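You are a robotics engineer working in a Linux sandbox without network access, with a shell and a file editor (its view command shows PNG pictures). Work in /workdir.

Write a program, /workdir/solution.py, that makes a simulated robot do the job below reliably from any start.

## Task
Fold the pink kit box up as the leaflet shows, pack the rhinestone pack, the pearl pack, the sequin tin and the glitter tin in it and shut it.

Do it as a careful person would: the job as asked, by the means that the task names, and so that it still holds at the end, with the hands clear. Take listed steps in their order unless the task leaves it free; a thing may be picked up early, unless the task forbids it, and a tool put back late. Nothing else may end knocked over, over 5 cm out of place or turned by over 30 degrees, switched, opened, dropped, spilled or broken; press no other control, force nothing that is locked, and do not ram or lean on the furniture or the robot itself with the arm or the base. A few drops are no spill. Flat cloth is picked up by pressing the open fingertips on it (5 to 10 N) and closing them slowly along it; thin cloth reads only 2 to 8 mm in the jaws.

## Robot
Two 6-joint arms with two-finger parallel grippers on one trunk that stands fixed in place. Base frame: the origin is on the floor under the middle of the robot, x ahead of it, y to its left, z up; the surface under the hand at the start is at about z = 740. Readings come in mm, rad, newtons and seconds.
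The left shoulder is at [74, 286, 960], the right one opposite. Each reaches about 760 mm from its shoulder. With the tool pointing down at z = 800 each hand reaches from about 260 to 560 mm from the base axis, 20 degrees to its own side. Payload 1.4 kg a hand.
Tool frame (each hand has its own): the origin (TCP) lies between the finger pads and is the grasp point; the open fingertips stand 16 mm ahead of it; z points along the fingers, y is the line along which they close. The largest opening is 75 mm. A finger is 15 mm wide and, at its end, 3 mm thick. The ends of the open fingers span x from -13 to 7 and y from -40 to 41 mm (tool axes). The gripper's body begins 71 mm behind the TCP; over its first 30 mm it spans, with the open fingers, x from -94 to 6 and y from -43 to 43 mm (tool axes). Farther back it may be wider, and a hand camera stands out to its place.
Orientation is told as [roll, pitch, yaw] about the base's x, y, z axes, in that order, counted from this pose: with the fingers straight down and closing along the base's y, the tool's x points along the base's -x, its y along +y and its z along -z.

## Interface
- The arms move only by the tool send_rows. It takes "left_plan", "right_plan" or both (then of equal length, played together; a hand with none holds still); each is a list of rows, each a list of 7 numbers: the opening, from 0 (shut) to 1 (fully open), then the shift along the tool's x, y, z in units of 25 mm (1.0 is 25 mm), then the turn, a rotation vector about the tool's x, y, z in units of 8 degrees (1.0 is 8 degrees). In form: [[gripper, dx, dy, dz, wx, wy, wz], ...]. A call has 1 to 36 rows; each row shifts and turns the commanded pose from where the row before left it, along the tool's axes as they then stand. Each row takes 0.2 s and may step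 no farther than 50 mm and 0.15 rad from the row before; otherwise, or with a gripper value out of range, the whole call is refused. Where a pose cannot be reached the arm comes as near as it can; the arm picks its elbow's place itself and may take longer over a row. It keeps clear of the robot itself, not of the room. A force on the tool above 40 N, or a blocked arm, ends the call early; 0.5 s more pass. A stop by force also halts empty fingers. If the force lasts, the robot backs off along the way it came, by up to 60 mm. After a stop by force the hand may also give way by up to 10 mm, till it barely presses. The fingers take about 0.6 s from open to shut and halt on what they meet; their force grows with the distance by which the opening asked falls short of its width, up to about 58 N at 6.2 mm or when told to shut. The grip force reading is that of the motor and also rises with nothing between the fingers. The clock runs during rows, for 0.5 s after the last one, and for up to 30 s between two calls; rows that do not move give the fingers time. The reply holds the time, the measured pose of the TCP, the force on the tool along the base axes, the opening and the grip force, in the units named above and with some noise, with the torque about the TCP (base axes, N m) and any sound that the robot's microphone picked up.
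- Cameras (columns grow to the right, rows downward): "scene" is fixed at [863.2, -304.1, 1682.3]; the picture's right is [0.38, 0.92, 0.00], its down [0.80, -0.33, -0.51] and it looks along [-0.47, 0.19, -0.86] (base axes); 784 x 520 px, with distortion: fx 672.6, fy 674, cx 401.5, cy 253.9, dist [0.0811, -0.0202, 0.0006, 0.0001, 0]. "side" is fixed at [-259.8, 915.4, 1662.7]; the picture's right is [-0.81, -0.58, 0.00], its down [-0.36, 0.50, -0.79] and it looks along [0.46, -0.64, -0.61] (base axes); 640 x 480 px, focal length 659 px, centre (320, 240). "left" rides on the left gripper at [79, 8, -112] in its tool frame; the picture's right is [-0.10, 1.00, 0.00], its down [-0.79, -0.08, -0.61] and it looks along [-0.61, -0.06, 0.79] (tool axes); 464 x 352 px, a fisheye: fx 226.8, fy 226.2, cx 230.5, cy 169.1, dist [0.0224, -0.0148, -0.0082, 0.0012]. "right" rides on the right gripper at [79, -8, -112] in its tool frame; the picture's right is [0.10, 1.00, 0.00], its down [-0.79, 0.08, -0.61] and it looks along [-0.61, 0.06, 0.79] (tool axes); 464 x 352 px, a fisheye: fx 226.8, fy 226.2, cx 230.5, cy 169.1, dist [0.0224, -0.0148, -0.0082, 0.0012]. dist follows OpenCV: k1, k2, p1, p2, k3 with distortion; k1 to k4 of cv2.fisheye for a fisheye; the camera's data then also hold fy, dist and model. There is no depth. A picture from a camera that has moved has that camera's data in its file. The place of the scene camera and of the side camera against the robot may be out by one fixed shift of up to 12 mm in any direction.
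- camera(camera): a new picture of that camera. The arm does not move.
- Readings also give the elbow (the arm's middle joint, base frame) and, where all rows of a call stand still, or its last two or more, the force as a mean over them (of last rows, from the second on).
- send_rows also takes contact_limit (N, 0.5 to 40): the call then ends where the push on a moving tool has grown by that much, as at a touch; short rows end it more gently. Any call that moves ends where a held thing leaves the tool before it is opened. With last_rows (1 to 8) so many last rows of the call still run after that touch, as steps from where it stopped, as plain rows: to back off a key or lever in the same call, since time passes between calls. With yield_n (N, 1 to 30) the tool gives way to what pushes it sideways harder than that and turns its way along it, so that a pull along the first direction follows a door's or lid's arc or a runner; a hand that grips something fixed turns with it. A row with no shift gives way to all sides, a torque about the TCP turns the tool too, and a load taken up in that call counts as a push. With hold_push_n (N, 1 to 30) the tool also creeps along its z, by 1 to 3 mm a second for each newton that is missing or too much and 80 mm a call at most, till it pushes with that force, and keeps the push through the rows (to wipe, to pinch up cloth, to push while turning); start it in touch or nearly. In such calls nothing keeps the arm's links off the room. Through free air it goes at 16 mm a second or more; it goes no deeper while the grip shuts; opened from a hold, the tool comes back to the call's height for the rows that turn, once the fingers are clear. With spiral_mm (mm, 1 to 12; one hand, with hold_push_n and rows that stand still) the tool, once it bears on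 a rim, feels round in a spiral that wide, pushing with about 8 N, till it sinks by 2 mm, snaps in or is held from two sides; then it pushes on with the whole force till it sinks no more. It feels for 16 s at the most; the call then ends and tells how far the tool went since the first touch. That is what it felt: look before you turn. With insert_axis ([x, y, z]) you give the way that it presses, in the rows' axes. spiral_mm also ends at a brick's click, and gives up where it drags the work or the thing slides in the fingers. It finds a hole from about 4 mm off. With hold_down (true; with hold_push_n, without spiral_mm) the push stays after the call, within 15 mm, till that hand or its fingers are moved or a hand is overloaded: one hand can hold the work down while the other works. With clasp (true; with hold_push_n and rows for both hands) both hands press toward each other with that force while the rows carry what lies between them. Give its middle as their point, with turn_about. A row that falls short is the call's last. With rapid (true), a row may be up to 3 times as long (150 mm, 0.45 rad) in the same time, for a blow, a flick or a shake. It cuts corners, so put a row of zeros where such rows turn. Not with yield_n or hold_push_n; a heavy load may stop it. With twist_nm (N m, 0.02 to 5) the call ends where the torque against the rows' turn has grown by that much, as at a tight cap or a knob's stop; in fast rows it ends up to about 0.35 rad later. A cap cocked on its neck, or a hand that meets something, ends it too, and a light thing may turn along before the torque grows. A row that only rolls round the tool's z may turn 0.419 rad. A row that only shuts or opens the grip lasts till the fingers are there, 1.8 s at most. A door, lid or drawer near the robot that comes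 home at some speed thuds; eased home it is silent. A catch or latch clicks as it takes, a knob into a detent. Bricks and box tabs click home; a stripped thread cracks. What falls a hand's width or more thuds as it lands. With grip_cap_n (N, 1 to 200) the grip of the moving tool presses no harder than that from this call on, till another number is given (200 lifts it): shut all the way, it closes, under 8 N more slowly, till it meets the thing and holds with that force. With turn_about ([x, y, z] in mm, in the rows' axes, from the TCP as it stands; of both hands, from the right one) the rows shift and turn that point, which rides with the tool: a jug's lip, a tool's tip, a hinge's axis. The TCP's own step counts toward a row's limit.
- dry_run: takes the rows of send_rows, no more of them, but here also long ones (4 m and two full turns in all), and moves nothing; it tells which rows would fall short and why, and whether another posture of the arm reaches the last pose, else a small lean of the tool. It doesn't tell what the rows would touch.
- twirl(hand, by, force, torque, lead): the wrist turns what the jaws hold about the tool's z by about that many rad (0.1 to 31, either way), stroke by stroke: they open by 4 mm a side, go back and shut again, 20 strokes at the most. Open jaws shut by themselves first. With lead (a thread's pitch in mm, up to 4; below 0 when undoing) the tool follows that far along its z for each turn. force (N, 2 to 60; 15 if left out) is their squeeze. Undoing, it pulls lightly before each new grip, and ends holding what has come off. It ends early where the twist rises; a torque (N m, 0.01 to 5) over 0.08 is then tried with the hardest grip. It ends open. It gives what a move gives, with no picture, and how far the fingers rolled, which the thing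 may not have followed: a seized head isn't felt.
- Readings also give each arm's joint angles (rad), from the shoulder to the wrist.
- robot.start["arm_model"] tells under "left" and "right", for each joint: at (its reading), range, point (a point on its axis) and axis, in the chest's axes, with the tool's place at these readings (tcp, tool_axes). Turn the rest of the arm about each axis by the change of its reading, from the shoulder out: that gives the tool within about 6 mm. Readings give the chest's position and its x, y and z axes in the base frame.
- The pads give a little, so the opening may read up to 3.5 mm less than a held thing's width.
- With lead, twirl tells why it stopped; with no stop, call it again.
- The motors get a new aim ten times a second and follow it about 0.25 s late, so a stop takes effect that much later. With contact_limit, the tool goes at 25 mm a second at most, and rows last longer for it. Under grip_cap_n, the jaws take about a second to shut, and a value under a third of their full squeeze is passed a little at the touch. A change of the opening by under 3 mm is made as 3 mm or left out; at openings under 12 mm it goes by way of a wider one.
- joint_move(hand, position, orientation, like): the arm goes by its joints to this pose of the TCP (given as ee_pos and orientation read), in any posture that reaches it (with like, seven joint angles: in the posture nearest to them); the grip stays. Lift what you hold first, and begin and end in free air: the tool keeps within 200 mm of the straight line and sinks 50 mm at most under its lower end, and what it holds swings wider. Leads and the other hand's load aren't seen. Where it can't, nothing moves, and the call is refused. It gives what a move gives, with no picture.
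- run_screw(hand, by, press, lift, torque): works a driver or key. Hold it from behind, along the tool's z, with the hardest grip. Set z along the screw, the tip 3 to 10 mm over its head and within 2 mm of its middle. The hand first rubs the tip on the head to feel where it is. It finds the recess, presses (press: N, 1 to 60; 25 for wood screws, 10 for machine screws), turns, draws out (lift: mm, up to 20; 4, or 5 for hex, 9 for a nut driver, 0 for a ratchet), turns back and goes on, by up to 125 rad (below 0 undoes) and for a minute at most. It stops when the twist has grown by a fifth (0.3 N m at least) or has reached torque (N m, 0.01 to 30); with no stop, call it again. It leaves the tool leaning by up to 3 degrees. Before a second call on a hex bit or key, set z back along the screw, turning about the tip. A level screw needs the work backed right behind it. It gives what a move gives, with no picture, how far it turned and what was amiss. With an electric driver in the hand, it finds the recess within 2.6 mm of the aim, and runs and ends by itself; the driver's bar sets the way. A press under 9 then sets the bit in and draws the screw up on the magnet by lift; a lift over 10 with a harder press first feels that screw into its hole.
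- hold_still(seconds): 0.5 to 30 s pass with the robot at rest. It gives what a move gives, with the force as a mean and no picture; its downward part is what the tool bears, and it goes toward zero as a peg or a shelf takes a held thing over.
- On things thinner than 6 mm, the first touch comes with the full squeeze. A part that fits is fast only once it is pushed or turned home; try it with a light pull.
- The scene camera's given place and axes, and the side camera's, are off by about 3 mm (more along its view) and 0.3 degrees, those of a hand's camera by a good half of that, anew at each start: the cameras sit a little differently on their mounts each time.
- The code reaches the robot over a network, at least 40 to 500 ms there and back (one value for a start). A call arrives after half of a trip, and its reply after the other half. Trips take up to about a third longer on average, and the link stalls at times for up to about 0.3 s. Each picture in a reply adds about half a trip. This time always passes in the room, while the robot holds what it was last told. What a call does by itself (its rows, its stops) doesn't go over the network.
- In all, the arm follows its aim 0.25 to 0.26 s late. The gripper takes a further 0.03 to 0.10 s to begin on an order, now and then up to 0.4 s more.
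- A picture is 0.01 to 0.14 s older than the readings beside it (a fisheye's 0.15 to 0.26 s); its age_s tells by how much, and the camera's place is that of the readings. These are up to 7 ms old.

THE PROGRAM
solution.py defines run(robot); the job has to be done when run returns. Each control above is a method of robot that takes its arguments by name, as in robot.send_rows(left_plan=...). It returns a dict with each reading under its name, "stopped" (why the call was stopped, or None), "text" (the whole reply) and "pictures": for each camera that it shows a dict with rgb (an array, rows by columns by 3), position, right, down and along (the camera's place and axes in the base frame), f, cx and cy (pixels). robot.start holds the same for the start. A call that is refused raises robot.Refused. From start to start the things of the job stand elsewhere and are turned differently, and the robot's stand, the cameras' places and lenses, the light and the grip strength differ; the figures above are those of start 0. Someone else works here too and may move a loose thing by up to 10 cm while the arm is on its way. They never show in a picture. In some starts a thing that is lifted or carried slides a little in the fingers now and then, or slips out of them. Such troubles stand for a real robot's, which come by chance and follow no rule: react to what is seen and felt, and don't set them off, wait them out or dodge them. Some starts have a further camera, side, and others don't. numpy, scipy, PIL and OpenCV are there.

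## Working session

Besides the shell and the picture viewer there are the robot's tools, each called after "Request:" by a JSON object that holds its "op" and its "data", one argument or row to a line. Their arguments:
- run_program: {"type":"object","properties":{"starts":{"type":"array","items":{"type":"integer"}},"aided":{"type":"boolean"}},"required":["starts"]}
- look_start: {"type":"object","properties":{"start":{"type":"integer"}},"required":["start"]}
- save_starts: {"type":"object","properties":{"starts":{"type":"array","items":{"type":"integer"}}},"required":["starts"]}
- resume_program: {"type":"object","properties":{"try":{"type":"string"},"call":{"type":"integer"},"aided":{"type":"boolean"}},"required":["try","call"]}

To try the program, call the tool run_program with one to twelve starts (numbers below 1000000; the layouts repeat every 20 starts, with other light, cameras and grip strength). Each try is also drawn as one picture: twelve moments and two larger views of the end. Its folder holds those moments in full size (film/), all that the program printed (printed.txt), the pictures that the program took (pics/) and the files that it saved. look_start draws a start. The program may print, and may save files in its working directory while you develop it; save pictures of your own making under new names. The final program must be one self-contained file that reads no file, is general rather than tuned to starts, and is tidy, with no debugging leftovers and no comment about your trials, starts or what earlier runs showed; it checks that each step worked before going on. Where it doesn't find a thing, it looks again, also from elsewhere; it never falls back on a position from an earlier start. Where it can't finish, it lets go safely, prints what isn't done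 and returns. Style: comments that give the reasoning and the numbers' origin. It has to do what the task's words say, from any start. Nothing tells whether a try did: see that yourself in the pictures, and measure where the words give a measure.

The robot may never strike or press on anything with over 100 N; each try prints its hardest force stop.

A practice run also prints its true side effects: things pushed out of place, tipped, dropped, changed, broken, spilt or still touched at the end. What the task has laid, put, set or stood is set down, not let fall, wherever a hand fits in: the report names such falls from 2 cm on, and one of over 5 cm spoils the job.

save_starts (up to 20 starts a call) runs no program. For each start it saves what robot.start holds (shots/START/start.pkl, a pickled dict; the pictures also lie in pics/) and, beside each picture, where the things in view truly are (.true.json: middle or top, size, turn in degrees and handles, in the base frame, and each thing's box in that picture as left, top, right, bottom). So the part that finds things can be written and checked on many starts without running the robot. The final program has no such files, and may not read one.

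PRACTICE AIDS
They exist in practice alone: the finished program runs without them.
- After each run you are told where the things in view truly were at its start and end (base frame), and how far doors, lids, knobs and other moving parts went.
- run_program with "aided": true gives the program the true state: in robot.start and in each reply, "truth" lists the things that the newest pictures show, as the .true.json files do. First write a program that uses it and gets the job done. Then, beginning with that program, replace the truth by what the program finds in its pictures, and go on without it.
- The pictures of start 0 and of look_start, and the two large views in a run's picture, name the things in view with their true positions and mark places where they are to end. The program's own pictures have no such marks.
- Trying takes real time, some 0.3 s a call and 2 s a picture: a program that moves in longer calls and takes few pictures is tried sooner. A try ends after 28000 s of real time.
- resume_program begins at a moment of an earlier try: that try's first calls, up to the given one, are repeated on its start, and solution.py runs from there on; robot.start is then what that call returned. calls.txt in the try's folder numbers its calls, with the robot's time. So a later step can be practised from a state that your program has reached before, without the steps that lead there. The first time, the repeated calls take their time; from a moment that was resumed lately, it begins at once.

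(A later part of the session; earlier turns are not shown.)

```bash
cd /workdir && ls && wc -l src/* && cat mk.sh
```

```text
__pycache__
a1.py
a10.py
a11.py
a2.py
a3.py
a4.py
a5.py
a6.py
a7.py
a8.py
a9.py
arm.py
arm_old.py
b1.py
b2.py
b3.py
b4.py
b5.py
box.py
cal19.pkl
caldata.pkl
cam.py
camc.py
dev.py
dev0.py
dev2.py
dev3.py
dev4.py
devw.py
e1.py
e10.py
e11.py
e12.py
e13.py
e14.py
e15.py
e16.py
e17.py
e18.py
e19.py
e2.py
e20.py
e21.py
e3.py
e4.py
e5.py
e6.py
e7.py
e8.py
e9.py
ed.py
final.py
flat.py
geo.py
head.py
jl.py
kin.py
lib.py
lib0.py
log.txt
lv.py
mk.sh
mock.py
mock2.py
mock3.py
pics
pv.py
runs
rw.py
see.py
sh.py
shots
solution.py
src
start0
t1.py
t2.py
t3.py
t4.py
t5.py
tr.py
v
vt.py
x1.py
    19 src/00_head.py
   137 src/01_geo.py
   247 src/02_arm.py
    47 src/03_cam.py
    73 src/04_box.py
   181 src/05_see.py
   144 src/06_find.py
   257 src/07_rig.py
    79 src/08_start.py
   103 src/09_drag.py
   193 src/10_flaps.py
   253 src/11_front.py
   128 src/12_pack.py
   166 src/13_shut.py
  2027 total
#!/bin/bash
# usage: mk.sh [extra.py|-] [checkpoint.pkl] ; UNTIL='step name' ; mk.sh final -> clean program
cat src/*.py > final.py
if [ "$1" = final ]; then cp final.py solution.py; else
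cat final.py devw.py > solution.py
[ -n "$1" -a "$1" != - ] && cat $1 >> solution.py
[ -n "$2" ] && echo "CK='$(base64 -w0 $2)'" >> solution.py
[ -n "$UNTIL" ] && echo "UNTIL='$UNTIL'" >> solution.py
fi
python3 -m py_compile solution.py
```

```bash
cd /workdir && cat src/00_head* src/01_geo* src/02_arm*
```

```text
"""Folds the pink kit box, packs the two packs and the two tins in it and shuts it.

The program keeps a model of the box (its place and the angle of every crease) and fits it to the
pictures after every step. The flat blank also serves as the target on which the cameras and both
arms are calibrated. Folded card springs back, so flaps are bent well past their place and held
there; only the lid's flap is left springy, since its push on the front wall keeps the lid shut.
Lengths are in mm, forces in N, and angles in degrees unless they belong to joints.
"""
import collections
import contextlib
import functools
import itertools
import math

import cv2
import numpy as np
from scipy.optimize import least_squares
from scipy.spatial.transform import Rotation

# ---------------------------------------------------------------- geometry

X, Y, Z = np.eye(3)
DOWN = np.diag([-1.0, 1.0, -1.0])  # the tool's axes at orientation [0, 0, 0]


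class Failed(Exception):
    """A step cannot be done, or did not work."""


class Stopped(Failed):
    """The robot ended a move early."""


class Slipped(Stopped):
    """The robot ended a move because what was between the fingers has left them."""


def unit(v):
    v = np.asarray(v, float)
    return v / np.linalg.norm(v, axis=-1, keepdims=True)


def expm(w):
    return Rotation.from_rotvec(w).as_matrix()


def rotvec(R):
    return Rotation.from_matrix(R).as_rotvec()


def spin(axis, angle):
    """Rotation(s) about the x, y or z axis (0, 1, 2), in rad."""
    angle = np.asarray(angle, float)
    R = np.zeros(angle.shape + (3, 3))
    i, j = (axis + 1) % 3, (axis + 2) % 3
    R[..., axis, axis] = 1
    R[..., i, i] = R[..., j, j] = np.cos(angle)
    R[..., j, i] = np.sin(angle)
    R[..., i, j] = -R[..., j, i]
    return R


def rot(axis, degrees):
    return expm(np.multiply.outer(np.radians(degrees), unit(axis)))


def pose(R, p):
    R, p = np.asarray(R, float), np.asarray(p, float)
    T = np.zeros(np.broadcast_shapes(R.shape[:-2], p.shape[:-1]) + (4, 4))
    T[..., :3, :3], T[..., :3, 3], T[..., 3, 3] = R, p, 1
    return T


def shift(p):
    return pose(np.eye(3), p)


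def twist(x):
    return pose(expm(x[3:]), x[:3])


def inv(T):
    R = np.swapaxes(T[..., :3, :3], -1, -2)
    return pose(R, -(R @ T[..., :3, 3:])[..., 0])


def app(T, p):
    """Point(s) p moved by the pose(s) T."""
    p = np.asarray(p, float)
    if p.ndim == 1:
        return T[..., :3, :3] @ p + T[..., :3, 3]
    return p @ np.swapaxes(T[..., :3, :3], -1, -2) + T[..., None, :3, 3]


def square(M):
    """The rotation nearest to a matrix of rounded axes."""
    U, _, V = np.linalg.svd(M)
    return U @ V


def between(A, B, t):
    """Pose(s) at the fraction(s) t of the straight way from A to B."""
    turn = np.multiply.outer(t, rotvec(A[:3, :3].T @ B[:3, :3]))
    return pose(A[:3, :3] @ expm(turn), A[:3, 3] + np.multiply.outer(t, B[:3, 3] - A[:3, 3]))


def gap(A, B):
    """Distance (mm) and angle (rad) between two poses."""
    return np.linalg.norm(A[:3, 3] - B[:3, 3]), np.linalg.norm(rotvec(A[:3, :3].T @ B[:3, :3]))


def heading(v):
    return math.degrees(math.atan2(v[1], v[0]))


def wrap(degrees):
    return (degrees + 180) % 360 - 180


def polar(radius, degrees):
    return radius * np.array([math.cos(math.radians(degrees)), math.sin(math.radians(degrees))])


def grid(*axes):
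    """All combinations of these values, one flat array for each axis."""
    return [g.ravel() for g in np.meshgrid(*axes, indexing="ij")]


def lean(x_heading, toward=0, by=0):
    """Tool axes: x points to x_heading, then the fingers are leaned so that they point toward that heading."""
    x_heading, toward, by = np.radians(np.broadcast_arrays(x_heading, toward, by))
    return spin(2, toward) @ spin(1, -by) @ spin(2, x_heading - toward + math.pi) @ DOWN


def hinged(F, degrees):
    """The motion that folds about the crease F by this angle."""
    return F @ pose(spin(1, -math.radians(degrees)), np.zeros(3)) @ inv(F)


def rolled(T, v, degrees):
    """The motion that tips a box about the line across it at this v, on the underside of its card."""
    line = T @ shift([0, v, -1.5])
    return line @ pose(rot(X, degrees), np.zeros(3)) @ inv(line)


def short(value, wanted):
    return np.maximum(wanted - value, 0)


def apart(middles, radii, other_middles, other_radii):
    """The least distance between two sets of balls."""
    squares = ((middles ** 2).sum(-1)[..., :, None] + (other_middles ** 2).sum(-1)[..., None, :]
               - 2 * middles @ np.swapaxes(other_middles, -1, -2))
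    return (np.sqrt(np.maximum(squares, 0)) - radii[:, None] - other_radii).min((-1, -2))


# ---------------------------------------------------------------- the arms

JOINTS = [0, 1, 3, 4, 5, 6]  # the third of the seven readings is a dummy
AXES = (2, 1, 1, 1, 0, 2)  # yaw, three pitches, swing, roll
STIFFNESS = np.array([80, 80, 80, 10, 10, 10])  # N m per rad of the joints' servos
LAG = np.array([4, 15, 11, 10, 8, 7]) / 1000  # rad by which friction holds each joint back
TIP = np.array([-2.5, 0, 16])  # the middle of the fingertips' ends, in tool axes

# The readings come from the motors, so the true hand lies elsewhere. What explains that, with the
# spread expected of each part: joint zeros, joint scales, sag (rad per m of lever), backlash,
# the place of the arm's foot and that of the tool.
ERROR_SPREAD = np.r_[[0.03, 0.03, 0.03, 0.07, 0.05, 0.05], [0.008] * 6, [0.01, 0.02, 0.02, 0.08, 0.08, 0.08],
                     [0.0015] * 6, [25.0] * 3, [0.012] * 3, [1.5] * 3, [0.006] * 3]
ERROR_MEAN = np.r_[[0, 0.01, 0.01, 0.04, 0, 0], [0] * 12, [-0.0027, -0.001, -0.001, -0.0015, -0.0005, -0.0005],
                   [20, 0, 0], [0] * 9]

# Balls that cover an arm: link (upper arm, forearm, two wrist links), place on the link, radius.
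ARM_BALLS = np.array([
    [1, 130, 0, 0, 35], [1, 200, 0, 0, 35], [1, 264, 0, 0, 45], [2, 40, 0, 40, 40], [2, 90, 0, 38, 32],
    [2, 140, 0, 22, 35], [2, 195, 0, 12, 32], [2, 255, 0, -2, 49], [3, 39, 0, -26, 28], [3, 70, 0, -79, 34],
    [3, 19, 0, -79, 31], [4, 0, 0, 0, 33], [4, 0, 0, -32, 32]], float)
# Balls that cover the hand, in tool axes: place, radius, and how the ball moves with the jaws.
HAND_BALLS = np.array(
    [[-42, 0, -108, 32, 0], [84, 0, -116, 14, 0], [55, 0, -122, 8, 0], [25, 0, -128, 8, 0]]
    + [[x, s * y, z, r, s * jaw] for s in (1, -1) for x, y, z, r, jaw in [
        (-78, 27, -86, 17, 0), (-44, 27, -86, 17, 0), (-10, 27, -86, 17, 0),
        (-6, 14, -58, 14, 1), (-32, 13, -58, 14, 1), (-58, 11, -60, 13, 1), (-84, 9, -62, 11, 1),
        (-4, 9, -34, 10, 1), (-22, 8, -32, 10, 1), (-40, 7, -40, 9, 1),
        (0, 5, -14, 6, 1), (-12, 5, -14, 6, 1), (-24, 5, -17, 6, 1), (1, 3, 0, 4, 1), (-13, 3, -1, 4, 1)]], float)


class Arm:
    """One arm: its kinematics, its errors as far as they are known, and what it was last told."""

    def __init__(self, start, hand):
        self.hand, self.side = hand, 1 if hand == "left" else -1
        self.take_model(start["arm_model"][hand], pose(square(np.array(start["chest axes"]).T), start["chest position"]))
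        self.set_errors(np.zeros(len(ERROR_MEAN)))
        self.grip = 75.0
        self.touch = TIP  # where on the tool it pushes
        self.way = np.zeros(6)  # the way each joint last turned
        self.shots = []
        self.read(start)
        self.rebase()
        self.mount = inv(self.command) @ Cam(start["pictures"][hand]).T

    def take_model(self, model, chest):
        """Brings the given joints into the form: yaw, three pitches in one plane, swing, roll."""
        points = app(chest, np.array(model["point"])[JOINTS])
        axes = unit(np.array(model["axis"])[JOINTS] @ chest[:3, :3].T)
        tool = chest @ pose(square(np.array(model["tool_axes"]).T), model["tcp"])
        self.q0, self.limits = np.array(model["at"])[JOINTS], np.array(model["range"])[JOINTS]
        out = np.cross(axes[1], Z)
        out *= np.sign(out @ (points[3] - points[0]))
        self.foot = points[0] * [1, 1, 0]
        plane = pose(spin(2, math.atan2(out[1], out[0])), self.foot)
        p, a, tool = app(inv(plane), points), axes @ plane[:3, :3], inv(plane) @ tool
        forward = a[4] * np.sign(a[4] @ (p[4] - p[3]))
        wrist = p[4] + forward * (forward @ (p[5] - p[4]))  # where the last two axes cross
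        pitch = [math.atan2(-v[2], v[0]) for v in (p[2] - p[1], p[3] - p[2], forward)]
        hand = spin(1, -pitch[2]) @ tool[:3, :3] @ DOWN
        self.t0 = np.array([math.atan2(out[1], out[0]), pitch[0], pitch[1] - pitch[0], pitch[2] - pitch[1],
                            math.atan2(-hand[1, 2], hand[2, 2]), math.atan2(-hand[0, 1], hand[0, 0])])
        self.sign = np.sign([a[0, 2], a[1, 1], a[2, 1], a[3, 1], a[4] @ forward, -a[5] @ tool[:3, 2]])
        self.steps = np.array([self.foot, p[1] * [1, 0, 1], X * np.linalg.norm(p[2] - p[1]), X * np.linalg.norm(p[3] - p[2]),
                               spin(1, -pitch[2]) @ (wrist - p[3]) * [1, 0, 1], np.zeros(3)])
        self.tool = np.eye(4)
        self.tool = inv(self.links(self.q0)[5]) @ plane @ tool

    def set_errors(self, e):
        self.errors = e
        self.backlash = e[18:24]
        self.foot_error = shift(self.foot + 900 * Z) @ twist(e[24:30]) @ shift(-self.foot - 900 * Z)
        self.tool_error = twist(e[30:36])

    def read(self, reply):
        self.motors = np.array(reply[self.hand + "_joint angles"])[JOINTS]
        self.width = reply[self.hand + "_width"]
        self.squeeze = reply[self.hand + "_grasp_force"]

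    def rebase(self):
        """After a stop the robot takes the measured pose as its command."""
        self.sent = self.q, np.zeros(3), self.width if self.grip else 0.0
        self.command = self.nominal(self.motors)
        self.cancel()

    def cancel(self):
        """Forgets the rows that were queued but not sent."""
        self.queue = []
        self.q_goal, self.push, self.grip = self.sent

    @property
    def q(self):
        return self.motors + self.backlash * self.way

    @property
    def pose(self):
        return self.fk(self.q)

    @property
    def goal(self):
        return self.fk(self.q_goal)

    def links(self, q):
        t = self.t0 + self.sign * (np.asarray(q) - self.q0)
        frames, T = [], np.eye(4)
        for i, axis in enumerate(AXES):
            T = T @ pose(spin(axis, t[..., i]), self.steps[i])
            frames.append(T)
        return frames

    def nominal(self, q):
        """The tool's pose as the robot reckons it."""
        return self.links(q)[5] @ self.tool

    def levers(self, q):
        """Lever (m) of the hand's weight about each joint."""
        frames = self.links(q)
        weight = app(frames[5] @ self.tool, [-35, 0, -110])
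        return self.sign * np.stack([(np.cross(weight - T[..., :3, 3], -Z) * T[..., :3, axis]).sum(-1)
                                     for T, axis in zip(frames, AXES)], -1) / 1000

    def bend(self, q):
        e = self.errors
        return e[:6] + e[6:12] * (q - self.q0) + e[12:18] * self.levers(q)

    def true_links(self, q):
        return [self.foot_error @ T for T in self.links(q + self.bend(q))]

    def fk(self, q):
        """The tool's true pose."""
        return self.true_links(q)[5] @ self.tool @ self.tool_error

    def ik(self, G):
        """Joint angles for true pose(s), and how far (rad) they stay from the joints' ends."""
        F = inv(self.foot_error) @ G @ inv(self.tool @ self.tool_error)
        w = F[..., :3, 3] - self.foot
        yaw = np.arctan2(w[..., 1], w[..., 0])
        R = spin(2, -yaw) @ F[..., :3, :3]
        pitch = np.arctan2(R[..., 0, 2], R[..., 2, 2])
        swing = np.arcsin(np.clip(-R[..., 1, 2], -1, 1))
        roll = np.arctan2(R[..., 1, 0], R[..., 1, 1])
        offset = spin(1, pitch) @ self.steps[4] + self.steps[1]
        out, down = np.hypot(w[..., 0], w[..., 1]) - offset[..., 0], offset[..., 2] - w[..., 2]
        l1, l2 = self.steps[2, 0], self.steps[3, 0]
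        stretch = (out ** 2 + down ** 2 - l1 ** 2 - l2 ** 2) / (2 * l1 * l2)
        elbow = np.arccos(np.clip(stretch, -1, 1))
        shoulder = np.arctan2(down, out) - np.arctan2(l2 * np.sin(elbow), l1 + l2 * np.cos(elbow))
        t = np.stack([yaw, shoulder, elbow, pitch - shoulder - elbow, swing, roll], -1)
        true = self.q0 + self.sign * (t - self.t0)
        q = true - self.bend(true - self.bend(true))
        spare = np.minimum(q - self.limits[:, 0], self.limits[:, 1] - q).min(-1)
        # A straight elbow counts as an end, and so does a wrist that is truly bent back by 79 degrees: it may jam there.
        return q, np.min([spare, 3 * (0.97 - stretch), 2.6 * (1.38 - true[..., 3])], 0)

    def balls(self, q, width, nominal=False):
        """Middles and radii of the balls that cover arm and hand."""
        frames = self.links(q) if nominal else self.true_links(q)
        arm = [app(frames[int(b[0])], b[1:4])[..., None, :] for b in ARM_BALLS]
        hand = HAND_BALLS[:, :3] + np.outer(HAND_BALLS[:, 4] * width / 2, Y)
        return np.concatenate(arm + [app(frames[5] @ self.tool, hand)], -2), np.r_[ARM_BALLS[:, 4], HAND_BALLS[:, 3]]

    def line(self, A, B, step):
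        """Joint angles, one set a row, along the straight line between two poses."""
        distance, angle = gap(A, B)
        n = max(1, math.ceil(distance / step - 0.05), math.ceil(angle / min(0.1, step / 100)))
        q, spare = self.ik(between(A, B, np.arange(1, n + 1) / n))
        if spare.min() < min(0.035, self.ik(A)[1] - 0.01):
            raise Failed(f"the {self.hand} arm does not reach {B[:3, 3].round()}")
        return list(q)

    def swing(self, q0, q1, step=40):
        """Joint angles, one set a row, straight in the joints."""
        distance, angle = gap(self.fk(q0), self.fk(q1))
        n = max(1, math.ceil(1.2 * distance / step), math.ceil(angle / 0.09), math.ceil(np.abs(q1 - q0).max() / 0.1))
        return list(np.linspace(q0, q1, n + 1)[1:])

    def add(self, path, push=None, grip=None):
        """Queues these joint angles. The push (N) and the opening (mm) change evenly on the way."""
        start = np.r_[self.push, self.grip]
        self.push = self.push if push is None else np.asarray(push, float)
        self.grip = self.grip if grip is None else grip
        for q, rest in zip(path, np.linspace(start, np.r_[self.push, self.grip], len(path) + 1)[1:]):
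            self.queue.append((q, rest[:3], rest[3]))
        self.q_goal = self.queue[-1][0]
        return self

    def to(self, G=None, step=30, push=None, grip=None, rows=1):
        """Queues a straight move, in rows that change the push by 3 N at most."""
        A = self.goal
        G = A if G is None else G
        rows = max(rows, 0 if push is None else math.ceil(np.linalg.norm(push - self.push) / 3))
        path = self.line(A, G, step)
        if len(path) < rows:
            path = list(self.ik(between(A, G, np.arange(1, rows + 1) / rows))[0])
        return self.add(path, push, grip)

    def give(self, q, push):
        """How far the soft joints are bent by pushing with this force at the fingertip."""
        frames = self.true_links(q)
        tip = app(frames[5] @ self.tool, self.touch)
        torques = [(np.cross(tip - T[..., :3, 3], push) * T[..., :3, axis]).sum(-1) for T, axis in zip(frames, AXES)]
        return self.sign * np.stack(torques, -1) / 1000 / STIFFNESS

    def lead(self, q, push):
        """How far the commanded pose has to run ahead of the hand to make this push."""
        return np.linalg.norm((self.nominal(q + self.give(q, push)) - self.nominal(q))[..., :3, 3], axis=-1)

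    def lag(self):
        """By how much the fingertips have stayed behind their goal."""
        return app(self.pose, TIP) - app(self.goal, TIP)

    def rows(self, count):
        """The next rows of the queue. Each joint is told more by what friction, backlash and the push take."""
        rows, steps, self.queue = [], self.queue[:count], self.queue[count:]
        for q, push, grip in steps + steps[-1:] * (count - len(steps)):
            self.way = np.clip(self.way + (q - self.sent[0]) / 0.002, -1, 1)
            self.sent = q, push, grip
            T = self.nominal(np.clip(q + (LAG - self.backlash) * self.way + self.give(q, push),
                                     self.limits[:, 0] + 0.02, self.limits[:, 1] - 0.02))
            distance, angle = gap(self.command, T)
            T = between(self.command, T, min(1, 49 / max(distance, 1e-6), 0.147 / max(angle, 1e-6)))
            step, self.command = inv(self.command) @ T, T
            rows.append([float(v) for v in np.r_[np.clip(grip / 75, 0, 1), step[:3, 3] / 25,
                                                 np.degrees(rotvec(step[:3, :3])) / 8]])
        return rows

    def calibrate(self):
        """Fits the errors to the shots: tool poses seen by the hand camera, each with its weight matrix."""
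        motors, ways, seen, weights = (np.array(x) for x in zip(*self.shots))
        unseen, at_start = inv(seen), self.nominal(self.q0)[:3, 3]

        def misfit(x):
            self.set_errors(ERROR_MEAN + x * ERROR_SPREAD)
            T = self.fk(np.vstack([motors + self.backlash * ways, self.q0]))
            D = unseen @ T[:-1]
            e = weights @ np.concatenate([D[:, :3, 3], rotvec(D[:, :3, :3])], 1)[..., None]
            # In the start posture the fingertips are only some millimetres from their reading.
            return np.r_[e.ravel(), (T[-1, :3, 3] - at_start) / 7, x]

        fit = least_squares(misfit, (self.errors - ERROR_MEAN) / ERROR_SPREAD, loss="soft_l1", f_scale=2.5)
        left_over = np.linalg.norm(misfit(fit.x)[:6 * len(seen)].reshape(-1, 6), axis=1)
        if len(seen) > 4 and left_over.max() > 15:  # that picture was misread
            del self.shots[left_over.argmax()]
            self.calibrate()
```

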